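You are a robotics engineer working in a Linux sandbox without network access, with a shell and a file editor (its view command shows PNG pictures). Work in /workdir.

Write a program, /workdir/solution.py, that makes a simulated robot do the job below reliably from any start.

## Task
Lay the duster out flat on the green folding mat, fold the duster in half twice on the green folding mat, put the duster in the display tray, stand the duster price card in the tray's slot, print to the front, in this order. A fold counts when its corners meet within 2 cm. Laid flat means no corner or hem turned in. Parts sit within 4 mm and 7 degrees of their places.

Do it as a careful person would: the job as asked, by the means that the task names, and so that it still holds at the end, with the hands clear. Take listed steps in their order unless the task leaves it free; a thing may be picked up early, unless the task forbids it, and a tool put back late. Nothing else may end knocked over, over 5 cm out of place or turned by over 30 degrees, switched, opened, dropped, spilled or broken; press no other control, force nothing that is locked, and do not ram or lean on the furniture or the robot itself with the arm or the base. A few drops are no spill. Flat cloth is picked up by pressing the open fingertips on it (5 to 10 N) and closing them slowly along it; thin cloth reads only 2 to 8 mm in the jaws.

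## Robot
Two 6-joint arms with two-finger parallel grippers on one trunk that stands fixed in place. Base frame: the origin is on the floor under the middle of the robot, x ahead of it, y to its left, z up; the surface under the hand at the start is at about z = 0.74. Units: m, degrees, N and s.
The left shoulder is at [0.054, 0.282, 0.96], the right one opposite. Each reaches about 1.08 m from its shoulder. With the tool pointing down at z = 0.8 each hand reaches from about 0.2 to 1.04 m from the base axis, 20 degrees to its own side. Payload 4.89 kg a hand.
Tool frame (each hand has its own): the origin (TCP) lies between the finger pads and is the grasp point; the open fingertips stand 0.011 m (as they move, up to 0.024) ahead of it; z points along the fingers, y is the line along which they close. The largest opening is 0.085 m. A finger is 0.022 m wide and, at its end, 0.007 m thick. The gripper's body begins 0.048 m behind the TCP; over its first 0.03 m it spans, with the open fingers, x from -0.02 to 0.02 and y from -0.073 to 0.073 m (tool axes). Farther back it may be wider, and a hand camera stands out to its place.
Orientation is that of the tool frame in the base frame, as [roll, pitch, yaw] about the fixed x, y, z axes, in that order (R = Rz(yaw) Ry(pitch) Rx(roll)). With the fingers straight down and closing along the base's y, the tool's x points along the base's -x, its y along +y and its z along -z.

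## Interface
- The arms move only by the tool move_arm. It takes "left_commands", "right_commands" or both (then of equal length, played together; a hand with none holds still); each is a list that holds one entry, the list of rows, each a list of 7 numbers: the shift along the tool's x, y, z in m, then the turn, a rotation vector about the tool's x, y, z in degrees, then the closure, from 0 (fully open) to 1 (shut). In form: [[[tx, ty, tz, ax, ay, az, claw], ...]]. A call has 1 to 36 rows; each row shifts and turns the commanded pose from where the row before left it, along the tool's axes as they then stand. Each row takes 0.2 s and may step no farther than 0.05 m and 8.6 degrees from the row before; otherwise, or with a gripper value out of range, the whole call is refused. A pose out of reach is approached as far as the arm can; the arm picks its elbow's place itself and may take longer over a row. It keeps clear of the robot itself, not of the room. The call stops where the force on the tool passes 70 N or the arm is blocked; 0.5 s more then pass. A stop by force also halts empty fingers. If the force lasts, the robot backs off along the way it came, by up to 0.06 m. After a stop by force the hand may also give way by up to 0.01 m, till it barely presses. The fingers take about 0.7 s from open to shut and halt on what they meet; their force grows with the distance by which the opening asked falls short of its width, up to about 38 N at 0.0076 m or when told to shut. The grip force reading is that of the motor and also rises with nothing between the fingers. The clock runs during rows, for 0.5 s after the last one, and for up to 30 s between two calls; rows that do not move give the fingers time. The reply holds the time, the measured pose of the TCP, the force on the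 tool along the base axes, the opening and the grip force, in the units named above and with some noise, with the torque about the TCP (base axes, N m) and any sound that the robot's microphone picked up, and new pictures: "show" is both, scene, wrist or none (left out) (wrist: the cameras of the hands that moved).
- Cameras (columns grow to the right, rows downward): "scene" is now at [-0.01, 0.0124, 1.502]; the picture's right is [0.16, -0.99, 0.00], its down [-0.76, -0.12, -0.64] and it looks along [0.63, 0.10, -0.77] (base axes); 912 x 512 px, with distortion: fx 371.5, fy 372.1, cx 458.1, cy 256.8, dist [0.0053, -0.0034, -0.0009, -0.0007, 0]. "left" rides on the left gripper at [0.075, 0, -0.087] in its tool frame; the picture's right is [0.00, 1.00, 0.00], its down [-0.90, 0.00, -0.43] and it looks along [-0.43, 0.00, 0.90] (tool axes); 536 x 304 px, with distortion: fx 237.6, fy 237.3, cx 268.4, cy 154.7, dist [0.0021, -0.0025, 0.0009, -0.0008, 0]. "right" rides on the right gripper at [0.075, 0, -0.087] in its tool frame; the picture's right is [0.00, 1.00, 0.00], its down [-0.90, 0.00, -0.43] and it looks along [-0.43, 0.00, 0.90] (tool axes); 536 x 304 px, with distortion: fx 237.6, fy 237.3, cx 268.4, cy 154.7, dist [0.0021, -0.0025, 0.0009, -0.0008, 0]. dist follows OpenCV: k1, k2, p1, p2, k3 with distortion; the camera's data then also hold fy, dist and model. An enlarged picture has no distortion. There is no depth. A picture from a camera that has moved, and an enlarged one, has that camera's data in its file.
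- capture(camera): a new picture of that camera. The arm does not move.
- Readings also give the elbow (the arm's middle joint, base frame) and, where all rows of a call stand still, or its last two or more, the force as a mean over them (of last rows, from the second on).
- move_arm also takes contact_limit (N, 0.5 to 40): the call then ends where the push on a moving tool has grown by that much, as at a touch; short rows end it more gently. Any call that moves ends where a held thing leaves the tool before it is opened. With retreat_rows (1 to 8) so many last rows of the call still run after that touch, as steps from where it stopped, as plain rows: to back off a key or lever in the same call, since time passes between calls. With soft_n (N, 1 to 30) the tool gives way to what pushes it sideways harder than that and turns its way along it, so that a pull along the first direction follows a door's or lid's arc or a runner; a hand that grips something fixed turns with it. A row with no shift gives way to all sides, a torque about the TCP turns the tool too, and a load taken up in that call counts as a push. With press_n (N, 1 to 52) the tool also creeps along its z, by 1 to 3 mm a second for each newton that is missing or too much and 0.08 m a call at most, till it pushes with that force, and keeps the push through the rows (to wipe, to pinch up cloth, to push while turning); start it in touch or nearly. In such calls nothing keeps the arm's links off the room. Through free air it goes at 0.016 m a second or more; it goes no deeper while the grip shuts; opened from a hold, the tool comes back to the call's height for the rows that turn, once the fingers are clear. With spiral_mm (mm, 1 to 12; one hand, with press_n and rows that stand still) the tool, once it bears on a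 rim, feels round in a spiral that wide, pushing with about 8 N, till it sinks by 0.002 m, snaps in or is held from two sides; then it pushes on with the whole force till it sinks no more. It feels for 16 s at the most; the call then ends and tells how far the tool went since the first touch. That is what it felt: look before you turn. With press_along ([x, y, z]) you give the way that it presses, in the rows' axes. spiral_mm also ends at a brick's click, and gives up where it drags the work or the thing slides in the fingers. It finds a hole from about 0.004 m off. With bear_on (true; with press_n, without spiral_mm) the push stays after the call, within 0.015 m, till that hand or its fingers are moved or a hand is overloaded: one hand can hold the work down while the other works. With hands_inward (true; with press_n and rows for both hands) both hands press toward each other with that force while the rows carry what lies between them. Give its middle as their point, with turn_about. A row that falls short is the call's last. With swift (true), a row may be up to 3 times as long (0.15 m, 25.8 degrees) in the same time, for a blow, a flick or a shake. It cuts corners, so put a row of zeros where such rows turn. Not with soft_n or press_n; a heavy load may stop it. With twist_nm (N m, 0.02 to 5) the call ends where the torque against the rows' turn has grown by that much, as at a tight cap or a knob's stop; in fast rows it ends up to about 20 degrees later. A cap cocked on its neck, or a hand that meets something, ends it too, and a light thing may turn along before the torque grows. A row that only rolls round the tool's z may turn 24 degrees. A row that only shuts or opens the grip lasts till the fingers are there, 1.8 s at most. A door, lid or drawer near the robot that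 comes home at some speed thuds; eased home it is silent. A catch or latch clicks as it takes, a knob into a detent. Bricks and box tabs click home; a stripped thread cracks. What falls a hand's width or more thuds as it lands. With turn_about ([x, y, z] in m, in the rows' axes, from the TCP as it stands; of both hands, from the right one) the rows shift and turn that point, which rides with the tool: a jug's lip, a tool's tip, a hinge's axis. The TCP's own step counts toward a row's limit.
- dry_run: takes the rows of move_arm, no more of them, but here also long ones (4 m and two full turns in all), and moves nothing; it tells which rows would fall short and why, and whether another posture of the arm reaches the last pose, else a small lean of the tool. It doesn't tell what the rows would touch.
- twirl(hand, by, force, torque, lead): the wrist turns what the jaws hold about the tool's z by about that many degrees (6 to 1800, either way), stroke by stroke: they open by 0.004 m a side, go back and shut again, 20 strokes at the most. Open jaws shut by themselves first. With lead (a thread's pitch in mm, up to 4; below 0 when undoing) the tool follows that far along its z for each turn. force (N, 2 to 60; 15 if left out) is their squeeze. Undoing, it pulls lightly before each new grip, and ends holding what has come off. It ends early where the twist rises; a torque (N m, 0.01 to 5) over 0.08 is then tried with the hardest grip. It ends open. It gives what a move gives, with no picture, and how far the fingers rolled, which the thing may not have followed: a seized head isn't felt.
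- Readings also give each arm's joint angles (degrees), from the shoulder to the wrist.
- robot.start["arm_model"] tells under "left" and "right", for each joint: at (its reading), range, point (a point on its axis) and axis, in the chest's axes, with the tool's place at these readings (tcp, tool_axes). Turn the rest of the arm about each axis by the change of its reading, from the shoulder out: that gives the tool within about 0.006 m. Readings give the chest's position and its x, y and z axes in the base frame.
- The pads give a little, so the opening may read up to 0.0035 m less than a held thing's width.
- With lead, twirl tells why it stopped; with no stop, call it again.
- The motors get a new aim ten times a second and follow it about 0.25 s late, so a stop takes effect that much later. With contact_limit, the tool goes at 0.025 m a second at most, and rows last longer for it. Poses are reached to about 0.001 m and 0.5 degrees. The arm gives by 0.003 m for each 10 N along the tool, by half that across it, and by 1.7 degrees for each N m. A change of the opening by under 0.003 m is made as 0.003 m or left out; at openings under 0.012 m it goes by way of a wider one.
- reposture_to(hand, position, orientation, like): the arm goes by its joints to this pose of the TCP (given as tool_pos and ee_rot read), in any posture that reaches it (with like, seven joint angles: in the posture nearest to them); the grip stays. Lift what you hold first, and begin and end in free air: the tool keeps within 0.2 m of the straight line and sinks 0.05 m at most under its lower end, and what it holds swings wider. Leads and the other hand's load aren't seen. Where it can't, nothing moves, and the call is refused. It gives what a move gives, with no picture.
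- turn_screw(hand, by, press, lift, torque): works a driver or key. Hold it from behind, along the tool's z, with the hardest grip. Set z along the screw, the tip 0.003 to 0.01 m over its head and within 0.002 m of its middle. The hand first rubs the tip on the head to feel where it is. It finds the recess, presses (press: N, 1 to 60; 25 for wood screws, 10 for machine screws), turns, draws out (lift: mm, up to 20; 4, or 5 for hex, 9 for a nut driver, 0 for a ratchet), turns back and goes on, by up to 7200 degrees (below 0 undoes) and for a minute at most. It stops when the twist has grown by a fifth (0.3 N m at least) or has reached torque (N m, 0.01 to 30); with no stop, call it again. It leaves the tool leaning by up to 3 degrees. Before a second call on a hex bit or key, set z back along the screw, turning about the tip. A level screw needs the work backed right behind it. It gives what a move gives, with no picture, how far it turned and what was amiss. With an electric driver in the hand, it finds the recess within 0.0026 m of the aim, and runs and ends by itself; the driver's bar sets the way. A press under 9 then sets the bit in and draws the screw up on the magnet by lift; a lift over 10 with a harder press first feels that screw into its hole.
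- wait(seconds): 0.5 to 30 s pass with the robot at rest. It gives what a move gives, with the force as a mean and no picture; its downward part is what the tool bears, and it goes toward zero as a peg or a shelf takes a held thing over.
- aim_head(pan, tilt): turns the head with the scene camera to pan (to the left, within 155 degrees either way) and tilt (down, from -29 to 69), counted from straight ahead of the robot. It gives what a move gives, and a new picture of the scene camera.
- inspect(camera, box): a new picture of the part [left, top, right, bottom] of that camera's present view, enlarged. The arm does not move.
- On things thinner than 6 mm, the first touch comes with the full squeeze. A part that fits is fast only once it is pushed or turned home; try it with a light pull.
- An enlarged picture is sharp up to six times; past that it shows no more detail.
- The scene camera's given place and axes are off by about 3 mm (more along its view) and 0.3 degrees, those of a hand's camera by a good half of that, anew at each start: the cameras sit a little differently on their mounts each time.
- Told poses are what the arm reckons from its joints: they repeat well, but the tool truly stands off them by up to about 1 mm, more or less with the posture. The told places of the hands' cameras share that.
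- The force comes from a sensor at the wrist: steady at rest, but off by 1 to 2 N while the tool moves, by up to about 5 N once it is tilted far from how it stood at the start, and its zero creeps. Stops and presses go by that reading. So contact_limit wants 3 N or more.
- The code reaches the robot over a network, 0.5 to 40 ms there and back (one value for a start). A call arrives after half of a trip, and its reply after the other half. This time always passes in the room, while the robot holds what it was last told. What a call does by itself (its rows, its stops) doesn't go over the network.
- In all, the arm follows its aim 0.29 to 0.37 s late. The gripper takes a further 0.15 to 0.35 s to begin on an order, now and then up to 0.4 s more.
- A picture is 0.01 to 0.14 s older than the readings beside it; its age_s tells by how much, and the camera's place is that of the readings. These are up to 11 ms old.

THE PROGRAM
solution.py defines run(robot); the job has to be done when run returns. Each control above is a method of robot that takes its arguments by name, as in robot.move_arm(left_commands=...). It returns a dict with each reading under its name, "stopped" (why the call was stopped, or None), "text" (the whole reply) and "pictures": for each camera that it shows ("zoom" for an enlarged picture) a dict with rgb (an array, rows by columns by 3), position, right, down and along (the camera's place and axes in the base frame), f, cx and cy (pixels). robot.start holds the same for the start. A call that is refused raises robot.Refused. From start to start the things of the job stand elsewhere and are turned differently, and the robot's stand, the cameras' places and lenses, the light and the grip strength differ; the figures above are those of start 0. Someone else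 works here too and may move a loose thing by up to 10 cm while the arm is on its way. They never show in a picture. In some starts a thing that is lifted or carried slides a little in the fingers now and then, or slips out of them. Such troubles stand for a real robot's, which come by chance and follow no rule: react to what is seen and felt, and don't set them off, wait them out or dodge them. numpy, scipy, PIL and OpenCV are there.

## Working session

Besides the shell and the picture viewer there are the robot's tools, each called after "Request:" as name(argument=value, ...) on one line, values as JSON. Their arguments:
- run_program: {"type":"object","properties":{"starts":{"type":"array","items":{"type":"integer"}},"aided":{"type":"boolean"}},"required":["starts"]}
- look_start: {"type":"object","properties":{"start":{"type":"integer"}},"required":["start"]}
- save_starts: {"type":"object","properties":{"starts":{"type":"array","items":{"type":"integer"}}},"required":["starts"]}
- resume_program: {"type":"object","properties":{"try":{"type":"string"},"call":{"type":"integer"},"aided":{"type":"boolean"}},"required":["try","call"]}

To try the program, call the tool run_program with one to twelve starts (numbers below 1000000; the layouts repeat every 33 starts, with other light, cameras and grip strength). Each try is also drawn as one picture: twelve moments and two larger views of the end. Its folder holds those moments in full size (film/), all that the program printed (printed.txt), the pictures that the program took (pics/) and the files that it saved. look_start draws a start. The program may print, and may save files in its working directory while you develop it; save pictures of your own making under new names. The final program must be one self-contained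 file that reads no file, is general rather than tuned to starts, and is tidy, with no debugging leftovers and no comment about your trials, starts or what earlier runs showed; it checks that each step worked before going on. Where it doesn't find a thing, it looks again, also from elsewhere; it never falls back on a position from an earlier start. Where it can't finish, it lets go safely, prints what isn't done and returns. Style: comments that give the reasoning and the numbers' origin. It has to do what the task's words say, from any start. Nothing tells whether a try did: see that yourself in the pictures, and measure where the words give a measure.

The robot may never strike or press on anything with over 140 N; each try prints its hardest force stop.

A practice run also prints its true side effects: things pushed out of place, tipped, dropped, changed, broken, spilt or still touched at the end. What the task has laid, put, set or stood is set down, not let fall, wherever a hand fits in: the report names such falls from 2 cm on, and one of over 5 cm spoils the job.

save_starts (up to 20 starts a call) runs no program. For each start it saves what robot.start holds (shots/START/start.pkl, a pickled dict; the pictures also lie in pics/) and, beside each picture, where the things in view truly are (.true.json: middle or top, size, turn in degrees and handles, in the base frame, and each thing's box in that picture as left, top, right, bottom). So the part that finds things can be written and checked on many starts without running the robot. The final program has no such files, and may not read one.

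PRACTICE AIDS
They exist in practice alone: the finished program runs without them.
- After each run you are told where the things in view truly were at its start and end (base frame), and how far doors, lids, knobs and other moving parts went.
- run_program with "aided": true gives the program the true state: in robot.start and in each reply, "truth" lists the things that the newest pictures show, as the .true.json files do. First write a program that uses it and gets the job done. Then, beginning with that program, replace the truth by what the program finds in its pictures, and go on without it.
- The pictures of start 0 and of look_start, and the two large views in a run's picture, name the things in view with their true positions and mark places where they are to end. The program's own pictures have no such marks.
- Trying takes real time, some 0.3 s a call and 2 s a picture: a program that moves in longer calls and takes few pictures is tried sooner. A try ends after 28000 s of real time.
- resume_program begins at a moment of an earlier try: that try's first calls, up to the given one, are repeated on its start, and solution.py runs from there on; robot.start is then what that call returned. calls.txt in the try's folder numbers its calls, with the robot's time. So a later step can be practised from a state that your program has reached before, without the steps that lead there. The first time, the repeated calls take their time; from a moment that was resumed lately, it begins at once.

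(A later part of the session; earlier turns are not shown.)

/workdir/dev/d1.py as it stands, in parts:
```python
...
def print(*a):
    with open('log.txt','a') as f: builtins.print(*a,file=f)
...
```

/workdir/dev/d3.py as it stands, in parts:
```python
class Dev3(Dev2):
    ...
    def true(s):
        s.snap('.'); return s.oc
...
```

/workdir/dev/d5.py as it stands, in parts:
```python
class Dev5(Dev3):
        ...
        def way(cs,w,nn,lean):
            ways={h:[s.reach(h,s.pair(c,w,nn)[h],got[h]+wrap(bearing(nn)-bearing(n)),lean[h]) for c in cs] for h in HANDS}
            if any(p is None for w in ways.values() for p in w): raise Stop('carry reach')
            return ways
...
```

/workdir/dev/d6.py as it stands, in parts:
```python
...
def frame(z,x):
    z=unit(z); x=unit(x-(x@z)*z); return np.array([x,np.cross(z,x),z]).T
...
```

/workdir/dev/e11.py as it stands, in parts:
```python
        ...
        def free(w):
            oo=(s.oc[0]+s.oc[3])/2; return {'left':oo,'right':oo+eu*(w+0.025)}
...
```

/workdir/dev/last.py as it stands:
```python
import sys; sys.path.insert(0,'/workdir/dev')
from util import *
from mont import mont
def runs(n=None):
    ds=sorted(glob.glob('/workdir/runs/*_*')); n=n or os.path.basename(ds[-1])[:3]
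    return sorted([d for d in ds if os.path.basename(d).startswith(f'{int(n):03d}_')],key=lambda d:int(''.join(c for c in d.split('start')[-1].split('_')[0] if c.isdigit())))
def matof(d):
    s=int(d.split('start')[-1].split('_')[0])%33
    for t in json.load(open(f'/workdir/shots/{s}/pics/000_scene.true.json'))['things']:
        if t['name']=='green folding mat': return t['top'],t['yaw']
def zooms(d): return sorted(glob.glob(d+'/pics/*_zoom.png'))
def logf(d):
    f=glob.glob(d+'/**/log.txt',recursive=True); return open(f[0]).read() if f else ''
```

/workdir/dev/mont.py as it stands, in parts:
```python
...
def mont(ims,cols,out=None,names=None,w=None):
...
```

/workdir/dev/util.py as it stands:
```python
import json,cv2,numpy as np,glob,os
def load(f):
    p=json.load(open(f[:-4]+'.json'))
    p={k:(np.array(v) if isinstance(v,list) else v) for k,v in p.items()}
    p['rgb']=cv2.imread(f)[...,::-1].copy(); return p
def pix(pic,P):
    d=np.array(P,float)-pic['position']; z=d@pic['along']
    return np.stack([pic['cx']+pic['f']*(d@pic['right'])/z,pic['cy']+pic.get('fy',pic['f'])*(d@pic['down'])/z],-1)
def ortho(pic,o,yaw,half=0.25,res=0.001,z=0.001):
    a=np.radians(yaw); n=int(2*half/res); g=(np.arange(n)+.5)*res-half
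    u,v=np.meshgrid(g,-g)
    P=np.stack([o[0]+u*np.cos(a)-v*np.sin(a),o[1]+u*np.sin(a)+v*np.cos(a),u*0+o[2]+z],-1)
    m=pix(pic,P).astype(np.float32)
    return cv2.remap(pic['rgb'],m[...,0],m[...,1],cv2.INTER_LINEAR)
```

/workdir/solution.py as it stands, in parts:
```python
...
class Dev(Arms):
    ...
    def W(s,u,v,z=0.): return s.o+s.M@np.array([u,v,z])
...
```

View /workdir/view/a.png

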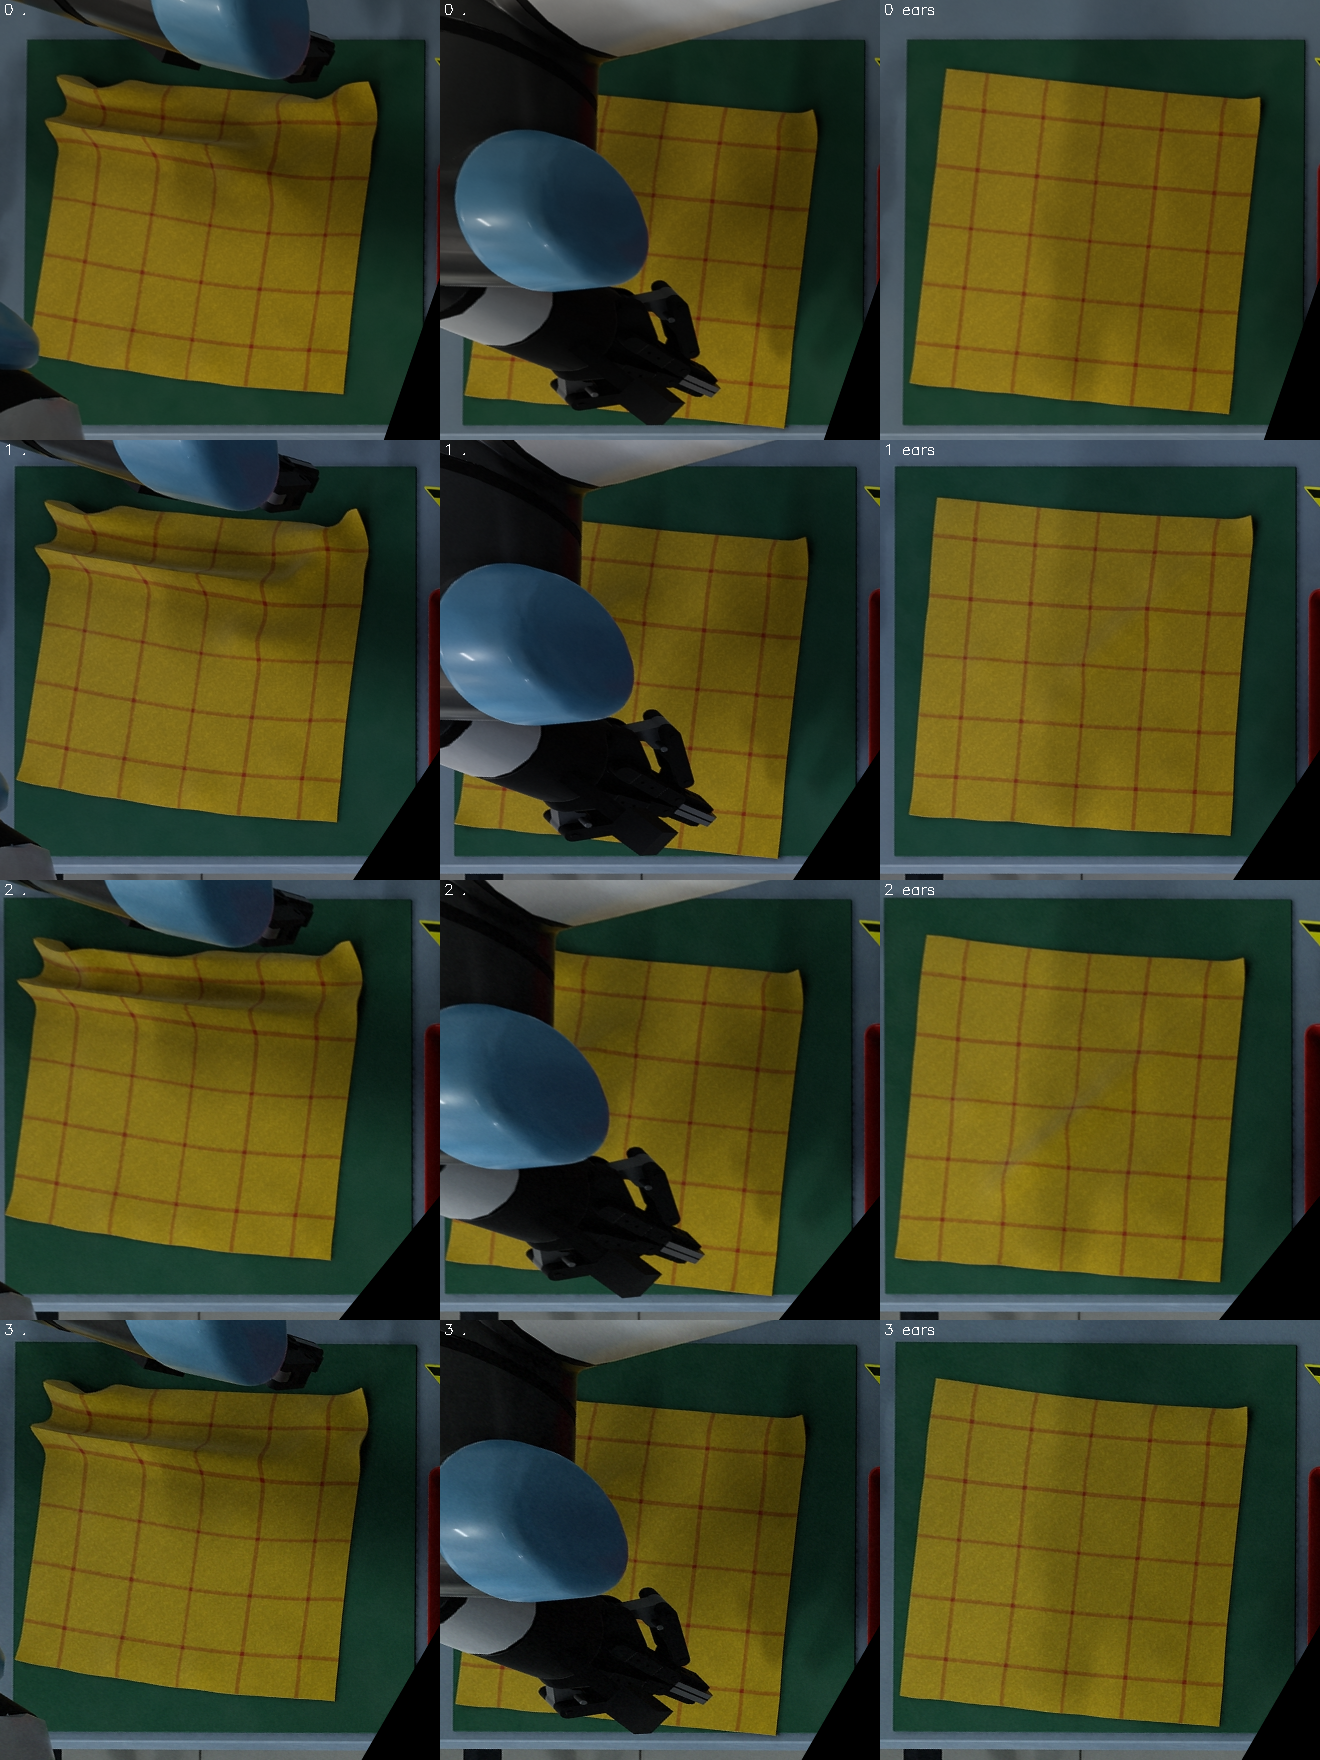

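```bash
cd /workdir; cat dev/mont.py; python3 - <<'E'
import sys; sys.path.insert(0,'dev')
from last import *
S=[0,3,5,8,10,13,15,18,21,24,27,30]
ims=[cv2.resize(cv2.imread(f'shots/{s}/pics/000_scene.png'),None,fx=0.6,fy=0.6,interpolation=cv2.INTER_AREA) for s in S]
mont(ims,3,'view/a.png',[str(s) for s in S])
import pickle
d=pickle.load(open('shots/0/start.pkl','rb')); print({k:(v if k!='rgb' else v.shape) for k,v in d['pictures']['scene'].items()}); print(d['arm_model']['right']); print(d['head pan, tilt'])
E
```

```text
import sys,cv2,numpy as np,os
def mont(ims,cols,out=None,names=None,w=None):
    if w: ims=[cv2.resize(i,(w,int(i.shape[0]*w/i.shape[1])),interpolation=cv2.INTER_AREA if w<i.shape[1] else cv2.INTER_CUBIC) for i in ims]
    H=max(i.shape[0] for i in ims);W=max(i.shape[1] for i in ims)
    rows=(len(ims)+cols-1)//cols
    M=np.zeros((rows*H,cols*W,3),np.uint8)
    for k,i in enumerate(ims):
        y,x=k//cols*H,k%cols*W
        M[y:y+i.shape[0],x:x+i.shape[1]]=i if i.ndim==3 else i[...,None]
        if names: cv2.putText(M,names[k],(x+3,y+14),0,0.5,(255,255,255),1)
    if out: cv2.imwrite(out,M)
    return M
if __name__=='__main__':
    out,cols,w=sys.argv[1],int(sys.argv[2]),int(sys.argv[3]); fs=sys.argv[4:]
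    mont([cv2.imread(f) for f in fs],cols,'/workdir/view/'+out+'.png',[os.path.basename(f)[:-4] for f in fs],w or None)
{'position': array([-0.01  ,  0.0124,  1.502 ]), 'right': array([ 0.1605, -0.987 ,  0.    ]), 'down': array([-0.7567, -0.1231, -0.642 ]), 'along': array([ 0.6337,  0.1031, -0.7667]), 'f': 371.5, 'cx': 458.1, 'cy': 256.8, 'fy': 372.1, 'dist': array([ 0.0053, -0.0034, -0.0009, -0.0007,  0.    ]), 'model': 'radial', 'age_s': 0.039, 'rgb': (512, 912, 3)}
{'at': [20.01, 11.86, 0.0, 88.95, 100.8, 89.95, 20.01], 'range': [[-170.0, 170.0], [-95.0, 112.0], [0.0, 0.0], [2.0, 164.0], [-66.0, 273.0], [-170.0, 170.0], [-175.0, 175.0]], 'point': [[0.06, -0.42, 0.0], [0.0128, -0.2903, 0.0], [0.0128, -0.2903, 0.0], [0.1397, -0.3835, 0.4159], [0.5015, -0.2518, 0.3424], [0.458, -0.1324, 0.3424], [0.5519, -0.0981, 0.2424]], 'axis': [[0.0, 0.0, 1.0], [-0.3422, 0.9396, 0.0], [0.0, 0.0, 0.0], [-0.3422, 0.9396, 0.0], [0.3422, -0.9396, 0.0], [-0.9396, -0.3422, 0.0001], [-0.0004, 0.0007, -1.0]], 'slides': [False, False, False, False, False, False, False], 'tcp': [0.5519, -0.098, 0.1004], 'tool_axes': [[-1.0, 0.0, 0.0004], [0.0, 1.0, 0.0007], [-0.0004, 0.0007, -1.0]]}
[9.2, 50.1]
```

View /workdir/view/a.png

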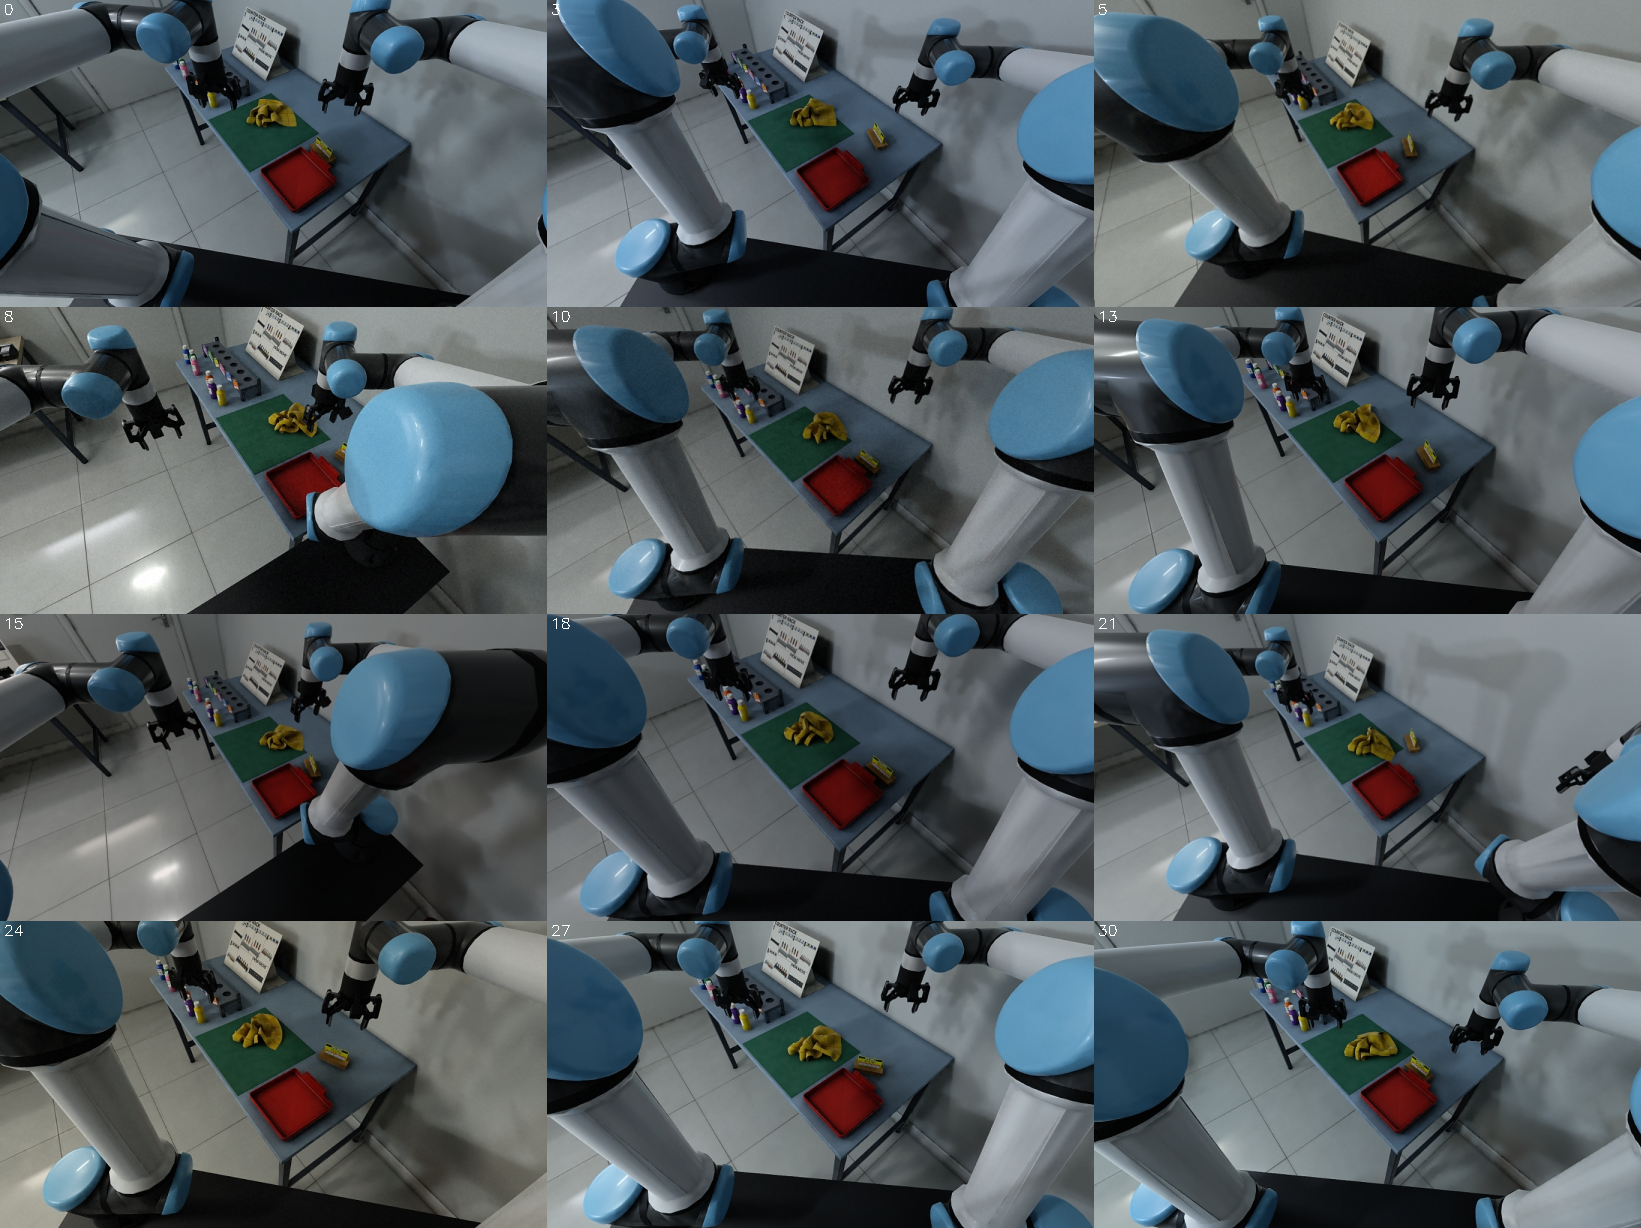

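```bash
cd /workdir; python3 - <<'E'
import pickle,numpy as np,glob
np.set_printoptions(precision=2,suppress=True,linewidth=200)
for f in sorted(glob.glob('shots/*/start.pkl'),key=lambda f:int(f.split('/')[1])):
    d=pickle.load(open(f,'rb')); s=f.split('/')[1]
    for h in ('left','right'):
        j=np.array(d[h+'_joint angles']); r=np.array(d[h+'_ee_rot'])
        if abs(j[5]-90)>3 or abs(r[1])>3 or abs(abs(r[2])-180)>3 or d[h+'_grip_width']<0.08: print(s,h,np.array(d[h+'_tool_pos']),r,j,d[h+'_grip_width'])
P=np.array([[pickle.load(open(f'shots/{s}/start.pkl','rb'))[h+'_tool_pos'] for h in('left','right')] for s in range(33)]); print(P.min(0),P.max(0))
print(len(glob.glob('shots/*')))
E
```

```text
[[ 0.49 -0.04  0.98]
 [ 0.4  -0.57  0.98]] [[ 0.71  0.54  1.08]
 [ 0.71 -0.05  1.08]]
45
```

```bash
mkdir -p /workdir/src; cd /workdir; cat > src/a1.py <<'E'
import re
from collections import namedtuple

import cv2
import numpy as np
from scipy import ndimage, optimize
from scipy.spatial.transform import Rotation

HANDS = ('left', 'right')
SIDE = {'left': -1, 'right': 1}
X, Y, UP = np.eye(3)
ZERO = np.zeros(3)
JAW = 0.085          # largest opening
MAT_TOP = 0.742      # the given table height and the 2 mm mat
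MAT = np.array([0.40, 0.39])


class Setback(Exception):
    """A step did not work, or cannot be done as things lie."""


# ---------------------------------------------------------------- geometry

def point(x, y, z=0.):
    return np.array([x, y, z], float)


def norm(v):
    return float(np.linalg.norm(v))


def unit(v):
    return np.asarray(v, float) / max(norm(v), 1e-9)


def level(v):
    return point(v[0], v[1])


def toward(degrees):
    return point(np.cos(np.radians(degrees)), np.sin(np.radians(degrees)))


def across(v):
    """The level direction a quarter turn to the left of v."""
    return np.cross(UP, v)


def bearing(v):
    return float(np.degrees(np.arctan2(v[1], v[0])))


def wrap(degrees):
    return (degrees + 180) % 360 - 180


# A place of a hand: the TCP, the bearing that its camera looks along (the fingers close across it),
# and the lean, a level vector in degrees that points the way the fingertips lean.
Pose = namedtuple('Pose', 'at heading lean', defaults=(ZERO,))
CAMERA = point(0.075, 0, -0.087)     # in the tool frame, as given


def axes(pose):
    swing = Rotation.from_rotvec(np.radians(np.cross(pose.lean, UP)))
    return (swing * Rotation.from_euler('z', pose.heading, degrees=True)).as_matrix() @ np.diag([-1., 1., -1.])


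def shifted(pose, by):
    return pose._replace(at=pose.at + by)


def tip_length(opening):
    """How far the fingertips stand ahead of the TCP: they swing forward as they close."""
    return float(np.interp(opening, [0, 0.03, 0.04, 0.06, JAW], [0.024, 0.0235, 0.0225, 0.019, 0.011]))


def on_tips(spot, heading, lean=ZERO, opening=0.):
    """The pose that has the middle of the fingertips over spot and their lowest edge at its height."""
    tool = axes(Pose(spot, heading, lean))
    edge = 0.011 * abs(tool[2, 0]) + (0.007 + opening / 2) * abs(tool[2, 1])
    return Pose(spot - tip_length(opening) * tool[:, 2] + edge * UP, heading, lean)


def hand_balls(pose, opening):
    """The hand as balls (middles, radii): fingers, links, knuckles, body, camera and wrist."""
    half = opening / 2
    balls = [(0, side * y, z, r) for side in (-1, 1) for y, z, r in
             ((half + 0.002, 0.008, 0.013), (half + 0.012, -0.022, 0.018), (0.043 + half / 4, -0.063, 0.022))]
    balls = np.array(balls + [(0, 0, -0.1, 0.042), (0, 0, -0.16, 0.042), (*CAMERA, 0.03), (0, 0, -0.24, 0.06)])
    return pose.at + balls[:, :3] @ axes(pose).T, balls[:, 3]


# ---------------------------------------------------------------- moving

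class Arms:
    """Readings and moves in a work frame, which is set on the mat once that is found."""

    def __init__(self, robot):
        self.robot = robot
        self.now = robot.start
        self.origin, self.frame = MAT_TOP * UP, np.eye(3)
        self.closure = {h: float(np.clip(1 - self.width(h) / JAW, 0, 1)) for h in HANDS}

    def local(self, place):
        return (np.asarray(place, float) - self.origin) @ self.frame

    def base(self, hand):
        return self.local(np.add(self.robot.start['chest position'], self.robot.start['arm_model'][hand]['point'][0]))

    def at(self, hand):
        return self.local(self.now[hand + '_tool_pos'])

    def tool(self, hand):
        return self.frame.T @ Rotation.from_euler('xyz', self.now[hand + '_ee_rot'], degrees=True).as_matrix()

    def force(self, hand):
        return np.array(self.now[hand + '_contact_force'], float) @ self.frame

    def width(self, hand):
        return self.now[hand + '_grip_width']

    def holds(self, hand):
        """Empty jaws read 0; a single layer of cloth or the card reads 1.3 mm or more."""
        return self.closure[hand] == 1 and self.width(hand) > 0.0007

    def tips(self, hand):
        return self.at(hand) + tip_length(self.width(hand)) * self.tool(hand)[:, 2]

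    def pose(self, hand):
        tool = self.tool(hand)
        lean = unit(level(tool[:, 2])) * np.degrees(np.arccos(np.clip(-tool[2, 2], -1, 1)))
        upright = Rotation.from_rotvec(np.radians(np.cross(lean, UP))).inv().apply(tool[:, 0])
        return Pose(self.at(hand), bearing(-upright), lean)

    # The link lengths below are read off robot.start['arm_model'].

    def plane(self, hand, pose):
        """The wrist's middle, and the bearing of the plane that the long links swing in, 0.134 m beside it."""
        wrist = pose.at - 0.242 * axes(pose)[:, 2] - self.base(hand)
        return wrist, bearing(wrist) - SIDE[hand] * np.degrees(np.arcsin(0.134 / max(norm(wrist[:2]), 0.2)))

    def reaches(self, hand, pose):
        """The two long links span 0.817 m; 2 cm are kept in hand, as a straight elbow follows badly."""
        wrist, plane = self.plane(hand, pose)
        normal = toward(plane + 90)
        span = wrist + 0.1 * unit(np.cross(normal, axes(pose)[:, 2]))
        return norm(span - (span @ normal) * normal) < 0.797

    def twist(self, hand, pose):
        """About the reading of the last joint, which stops at 175 degrees either way."""
        return wrap(pose.heading - self.plane(hand, pose)[1])

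    def reach(self, hand, spot, heading, lean=ZERO, opening=0., square=False, most=45):
        """The fingertips on spot, leaning away from the shoulder no more than it takes to get there.

        With square the lean stays across the closing line, so that both fingers stand equally low."""
        out = unit(level(spot - self.base(hand)))
        if square:
            out = toward(heading) * np.sign(out @ toward(heading))
        for extra in np.arange(0, 90, 1.5):
            pose = on_tips(spot, heading, lean + extra * out, opening)
            if norm(pose.lean) > most:
                break
            if self.reaches(hand, pose):
                return pose
        raise Setback(f'a place is out of the {hand} hand\'s reach')

    def rows(self, ways, step):
        """Rows that lead the hands through their lists of poses in step, and the row that ends each leg."""
        now = {h: self.pose(h) for h in ways}
        rows, ends = {h: [] for h in ways}, []
        for leg in zip(*ways.values()):
            goal = dict(zip(ways, leg))
            turn = {h: wrap(goal[h].heading - now[h].heading) for h in ways}
            for h in ways:      # the long way round where the short one would run into the joint's stop
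                turn[h] += 360 * round((self.twist(h, goal[h]) - self.twist(h, now[h]) - turn[h]) / 360)
            count = 1 + int(max(max(norm(goal[h].at - now[h].at) / step,
                                    np.hypot(turn[h], norm(goal[h].lean - now[h].lean)) / 8) for h in ways))
            for h in ways:
                a, b = now[h], goal[h]
                track = [axes(Pose(None, a.heading + turn[h] * k, a.lean + (b.lean - a.lean) * k))
                         for k in np.linspace(0, 1, count + 1)]
                rows[h] += [[*(p.T @ (b.at - a.at) / count), *Rotation.from_matrix(p.T @ q).as_rotvec(degrees=True)]
                            for p, q in zip(track, track[1:])]
            now = goal
            ends.append(len(rows[h]))
        return rows, ends

    def send(self, rows, **options):
        commands = {h + '_commands': [[[float(x) for x in row] for row in rows[h]]] for h in rows}
        self.now = self.robot.move_arm(**commands, **options)
        for h in rows:
            self.closure[h] = rows[h][-1][6]
        return self.now['stopped']

    def move(self, ways, step=0.045, opening=None, rest=0, **options):
        """Takes each hand through its poses; tells whether all got to the last one."""
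        rows, ends = self.rows(ways, step)
        for h in ways:
            closure = self.closure[h] if opening is None else 1 - opening / JAW
            rows[h] = [row + [closure] for row in rows[h] + [[0.] * 6] * rest]
        for first in range(0, ends[-1] + rest, 36):
            stopped = self.send({h: rows[h][first:first + 36] for h in ways}, **options)
            if stopped:
                print('  MOVE', stopped[:90])  #D
                return False
        miss = max(norm(self.at(h) - ways[h][-1].at) for h in ways)  #D
        if miss > 0.006: print('  MISS', round(miss, 3), list(ways))  #D
        return all(norm(self.at(h) - ways[h][-1].at) < 0.012 for h in ways)

    def grip(self, hands, openings, **options):
        """Runs the jaws through these openings. The hair of a shift keeps each row at 0.2 s."""
        return self.send({h: [[0.0004 * (-1) ** k, 0, 0, 0, 0, 0, 1 - opening / JAW]
                              for k, opening in enumerate(openings)] for h in hands}, **options)

    def rise(self, hands, by, **options):
        return self.move({h: [shifted(self.pose(h), by * UP)] for h in hands}, **options)

    def gaze(self, hand, target, distance, heading, lean=ZERO):
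        """The pose whose camera has target at this distance, in the part of its picture that the fingers leave free."""
        out = unit(level(target - self.base(hand)))
        sight = unit([-0.2, 0, 1])      # in the tool frame: midway between the picture's top and the fingertips
        for extra in np.arange(0, 45, 2.):
            pose = Pose(target, heading, lean + extra * out)
            pose = shifted(pose, -axes(pose) @ (CAMERA + distance * sight))
            if self.reaches(hand, pose):
                break
        return pose
E
cat > src/a2.py <<'E'


# ---------------------------------------------------------------- seeing

class View:
    """A picture, with its camera placed in the work frame."""

    def __init__(self, picture, arms):
        self.rgb = np.asarray(picture['rgb'], np.float32)
        self.eye = arms.local(picture['position'])
        self.axes = np.array([picture[k] for k in ('right', 'down', 'along')]) @ arms.frame
        self.focal = np.array([picture['f'], picture.get('fy', picture['f'])])
        self.middle = np.array([picture['cx'], picture['cy']])
        self.dist = np.array(picture.get('dist', np.zeros(5)), float)

    def pixels(self, places):
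        d = (np.asarray(places) - self.eye) @ self.axes.T
        x, y = np.moveaxis(np.clip(d[..., :2] / np.maximum(d[..., 2:], 1e-3), -2, 2), -1, 0)
        k1, k2, p1, p2, k3 = self.dist
        r2 = x * x + y * y
        radial = 1 + r2 * (k1 + r2 * (k2 + r2 * k3))
        bent = [x * radial + 2 * p1 * x * y + p2 * (r2 + 2 * x * x), y * radial + p1 * (r2 + 2 * y * y) + 2 * p2 * x * y]
        return np.stack(bent, -1) * self.focal + self.middle

    def colours(self, places):
        """The colours seen at a grid of places; black outside the picture."""
        at = self.pixels(places).astype(np.float32)
        return cv2.remap(self.rgb, at[..., 0], at[..., 1], cv2.INTER_LINEAR)

    def moved(self, place, origin, normal):
        """Where the line of sight to place meets the plane through origin."""
        ray = place - self.eye
        return self.eye + ray * ((origin - self.eye) @ normal) / (ray @ normal)


class Patch:
    """A view drawn to scale on a plane: columns run along first, rows along second."""

    def __init__(self, view, middle, half, pitch=0.001, first=X, second=Y):
        count = np.round(np.broadcast_to(half, 2) / pitch).astype(int)
        self.pitch, self.steps = pitch, np.array([first, second]) * pitch
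        self.corner = middle - count @ self.steps
        cells = np.stack(np.meshgrid(*(np.arange(2 * n + 1) for n in count)), -1)
        self.places = self.place(cells)
        self.rgb = view.colours(self.places)
        self.r, self.g, self.b = np.moveaxis(cv2.GaussianBlur(self.rgb, (0, 0), 0.8), -1, 0)

    def place(self, cells):
        return self.corner + np.asarray(cells) @ self.steps

    def sample(self, image, places):
        cells = (np.asarray(places) - self.corner) @ np.linalg.pinv(self.steps)
        return ndimage.map_coordinates(image.astype(np.float32), [cells[..., 1], cells[..., 0]], order=1)

    # Colours are told by the channels' ratios, which shade and exposure leave alone.

    def green(self):
        return (self.g > 1.35 * self.r + 2) & (self.g > 1.08 * self.b)

    def red(self):
        return (self.r > 1.45 * self.g + 6) & (self.r > 1.45 * self.b + 6) & (self.g < 1.6 * self.b + 6)

    def outline(self, mask):
        """The places along the rim of the mask's largest piece."""
        rims = cv2.findContours(mask.astype(np.uint8), cv2.RETR_EXTERNAL, cv2.CHAIN_APPROX_NONE)[0]
        return self.place(max(rims, key=cv2.contourArea)[:, 0]) if rims else np.zeros((0, 3))


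def bounding_box(places):
    """Middle, sides and bearing (within 45 degrees) of the smallest rectangle round these places."""
    middle, sides, turn = cv2.minAreaRect(places[:, :2].astype(np.float32))
    quarters = round(turn / 90)
    return point(*middle), np.roll(sides, quarters), turn - 90 * quarters


def find_mat(view, near, half):
    """The mat's middle and the bearing of the side that the tray stands at, or None."""
    patch = Patch(view, near, half, 0.003)
    rim = patch.outline(ndimage.binary_opening(patch.green(), iterations=2))
    if len(rim) < 100:
        return None
    middle, sides, turn = bounding_box(rim)
    beside = np.linalg.norm(patch.places - middle, axis=-1) < 0.5
    tray = ndimage.binary_opening(patch.red() & beside, iterations=4)
    if np.abs(sides - MAT.mean()).max() > 0.025 or tray.sum() * patch.pitch ** 2 < 0.01:
        return None
    return middle, turn + 90 * round((bearing(patch.places[tray].mean(0) - middle) - turn) / 90)
E
cat > dev/log.py <<'E'


import builtins, time
np.set_printoptions(precision=4, suppress=True, linewidth=200)
def print(*a):
    with open('log.txt', 'a') as f: builtins.print(*a, file=f)
def truth(rep):
    t = rep.get('truth') or []
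    if isinstance(t, dict): t = t['things']
    return {x['name']: x for x in t}
E
cat > dev/t1.py <<'E'
import pickle,json,glob,sys
sys.path.insert(0,'/workdir/dev')
exec(open('/workdir/src/a1.py').read()+open('/workdir/src/a2.py').read())
np.set_printoptions(precision=3,suppress=True)
class R: pass
for f in sorted(glob.glob('/workdir/shots/*/start.pkl'),key=lambda f:int(f.split('/')[-2])):
    r=R(); r.start=pickle.load(open(f,'rb')); a=Arms(r); v=View(r.start['pictures']['scene'],a)
    m=[t for t in json.load(open(f[:-9]+'pics/000_scene.true.json'))['things'] if t['name']=='green folding mat'][0]
    got=find_mat(v,point(0.7,0),(0.6,0.9))
    print(f.split('/')[-2],None if got is None else ((got[0]-a.local(m['top']))[:2]*1000).round(),got and round(wrap(got[1]-m['yaw']),1),end=' | ')
E
python3 dev/t1.py
```

```text
0 [10.  2.] 0.0 | 1 [-1.  0.] 0.0 | 2 [-5. -5.] 0.0 | 3 [ 1. -1.] 0.0 | 4 [-9. -3.] 0.0 | 5 [0. 8.] 0.5 | 6 [4. 3.] 0.0 | 7 [-3. -2.] 0.4 | 8 [5. 3.] 0.0 | 9 [4. 3.] 0.0 | 10 [-1. -5.] 0.0 | 11 [-2.  7.] 0.0 | 12 [2. 5.] 0.0 | 13 [-5.  1.] 0.0 | 14 [ 5. -2.] -0.0 | 15 [-2.  1.] 0.0 | 16 [11. -3.] 0.0 | 17 [-3. -1.] 0.0 | 18 [5. 5.] 0.0 | 19 [4. 8.] 0.4 | 20 [ 5. -1.] 0.0 | 21 [ 5. -1.] 0.0 | 22 [-1. -4.] 0.0 | 23 [ 1. -1.] 0.0 | 24 [ 5. -3.] -0.0 | 25 [-6.  7.] 0.0 | 26 [ 7. 11.] 0.0 | 27 [-4. -1.] 0.0 | 28 [-8.  2.] 0.0 | 29 [3. 2.] 0.0 | 30 [6. 4.] 0.0 | 31 [-7.  2.] 0.3 | 32 [ 2. -1.] 0.0 | 33 [-9.  8.] 0.0 | 66 [4. 6.] 0.0 | 99 [12.  8.] 0.0 | 132 [7. 5.] 0.0 | 165 [-5.  5.] 0.0 | 198 [ 3. -1.] 0.0 | 231 [2. 7.] 0.0 | 264 [1. 2.] 0.0 | 297 [-4.  7.] 0.3 | 330 [-1. -3.] 0.0 | 363 [-5.  7.] 0.0 | 396 [13.  3.] 0.0 | 
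```

```bash
cd /workdir; cat > dev/c1.py <<'E'
import pickle
class Col(Arms):
    def view(s,cam): return View(s.now['pictures'][cam],s)
    def zoom(s,cam,places,tag):
        pose=s.pose(cam); T=axes(pose); pic=s.robot.start['pictures'][cam]
        v=View(pic,s); v.eye=pose.at+T@CAMERA; v.axes=np.array([[0,1,0],[-0.903,0,-0.429],[-0.429,0,0.903]])@T.T
        p=v.pixels(np.array(places)); lo=np.maximum(p.min(0),0); hi=np.minimum(p.max(0),pic['rgb'].shape[1::-1])
        z=s.robot.inspect(camera=cam,box=[int(lo[0]),int(lo[1]),int(hi[0]),int(hi[1])])
        s.keep(tag,z,'zoom'); return z
    def keep(s,tag,rep,cam):
        s.data[tag]=dict(pic=rep['pictures'][cam],truth=truth(rep),now={k:v for k,v in s.now.items() if k not in('pictures','truth','text')}); print(tag,rep['pictures'][cam]['rgb'].shape,s.now['t'])
def sq(c,h,hy=None): return [c+point(a*h,b*(hy or h)) for a in(-1,1) for b in(-1,1)]
def run(robot):
    s=Col(robot); s.data={}; T=truth(robot.start); m=T['green folding mat']; s.origin=np.array(m['top']); s.frame=Rotation.from_euler('z',m['yaw'],degrees=True).as_matrix()
    s.data['frame']=(s.origin,s.frame); t0=time.time()
    try: go(s,T,m)
    except Setback as e: print('SETBACK',e)
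    pickle.dump(s.data,open('data.pkl','wb')); print('t',s.now['t'],round(time.time()-t0))
def go(s,T,m):
    g=s.gaze('left',ZERO,0.56,90); print('gaze',g)
    s.move({'left':[g],'right':[on_tips(point(0.36,0.05,0.3),180)]},rest=2,show='wrist',opening=JAW); s.keep('survey',s.now,'left'); T.update(truth(s.now))
    s.zoom('left',sq(ZERO,0.25),'surveyzoom'); s.zoom('left',sq(point(0.3,0.07),0.17,0.24),'trayzoom')
    d=T['duster']; oc=s.local(d['own_corners']); c=s.local(d['centre']); W={}
    for h,i in(('left',3),('right',2)):
        hd=bearing(c-oc[i])
        if abs(s.twist(h,Pose(oc[i],hd)))>150: hd+=180
        W[h]=[s.reach(h,level(oc[i])+unit(level(c-oc[i]))*0.016+0.11*UP,hd,opening=0.065,square=True)]
    if s.base('left')[0]>0.5: del W['left']
    s.move(W,opening=0.065,rest=2,show='wrist')
    for h in W: s.keep('close'+h,s.now,h)
    h='right'; cd=T['duster price card']; ce=s.local(cd['centre']); hd=cd['yaw']-m['yaw']+180; top=point(ce[0],ce[1],0.076)
    eye=s.gaze('left',point(0.339,0.06,0.07),0.26,90,Y*25); print('eye',eye)
    s.move({h:[on_tips(s.tips(h)+0.06*UP,s.pose(h).heading),on_tips(top+0.05*UP,hd)],'left':[shifted(s.pose('left'),0.1*UP),eye]},opening=0.04,rest=2,show='wrist'); s.keep('card',s.now,h); s.keep('cardL',s.now,'left'); T.update(truth(s.now))
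    s.zoom(h,sq(top,0.07),'cardzoom')
    cd=T['duster price card']; ce=s.local(cd['centre']); top=point(ce[0],ce[1],0.076); p=on_tips(top-0.022*UP,hd)
    s.move({h:[shifted(p,0.03*UP),p]},step=0.02,opening=0.03); s.grip([h],[0.015,0.005,0,0,0]); print('card',s.width(h))
    s.rise([h],0.075,step=0.015); slot=s.local(T['tray']['top'])+Y*0.116; slot[2]=0.048; q=on_tips(slot+0.05*UP,180)
    s.move({h:[shifted(q,0.025*UP),shifted(q,0.005*UP)]},step=0.02,rest=3,show='wrist'); s.keep('over',s.now,h)
    s.zoom('left',[slot+point(a*0.075,0,z) for a in(-1,1) for z in(-0.025,0.085)],'face')
    for k,o in enumerate([0,0.6,-0.6,1.2,-1.2,1.8,-1.8]):
        if k: s.move({h:[shifted(q,0.002*UP+Y*o/1000)]},rest=2)
        s.zoom(h,sq(slot,0.065,0.04),f'slot{k}')
        s.move({h:[shifted(q,-0.022*UP+Y*o/1000)]},step=0.003,contact_limit=3.5); dep=q.at[2]-s.at(h)[2]; print('tap',o,round(dep,4),(s.at(h)-q.at)*1000,s.pose(h).heading,s.force(h))
        s.data[f'slot{k}']['dep']=dep
        if dep>0.01: break
    s.grip([h],[0.02]*3); s.rise([h],0.08,rest=2); z=s.zoom('left',[slot+point(a*0.075,0,z) for a in(-1,1) for z in(-0.025,0.085)],'end'); print(truth(z).get('duster price card'))
E
cat src/a1.py src/a2.py dev/log.py dev/c1.py > solution.py; python3 -c "import solution"
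```

```text
(no output)
```

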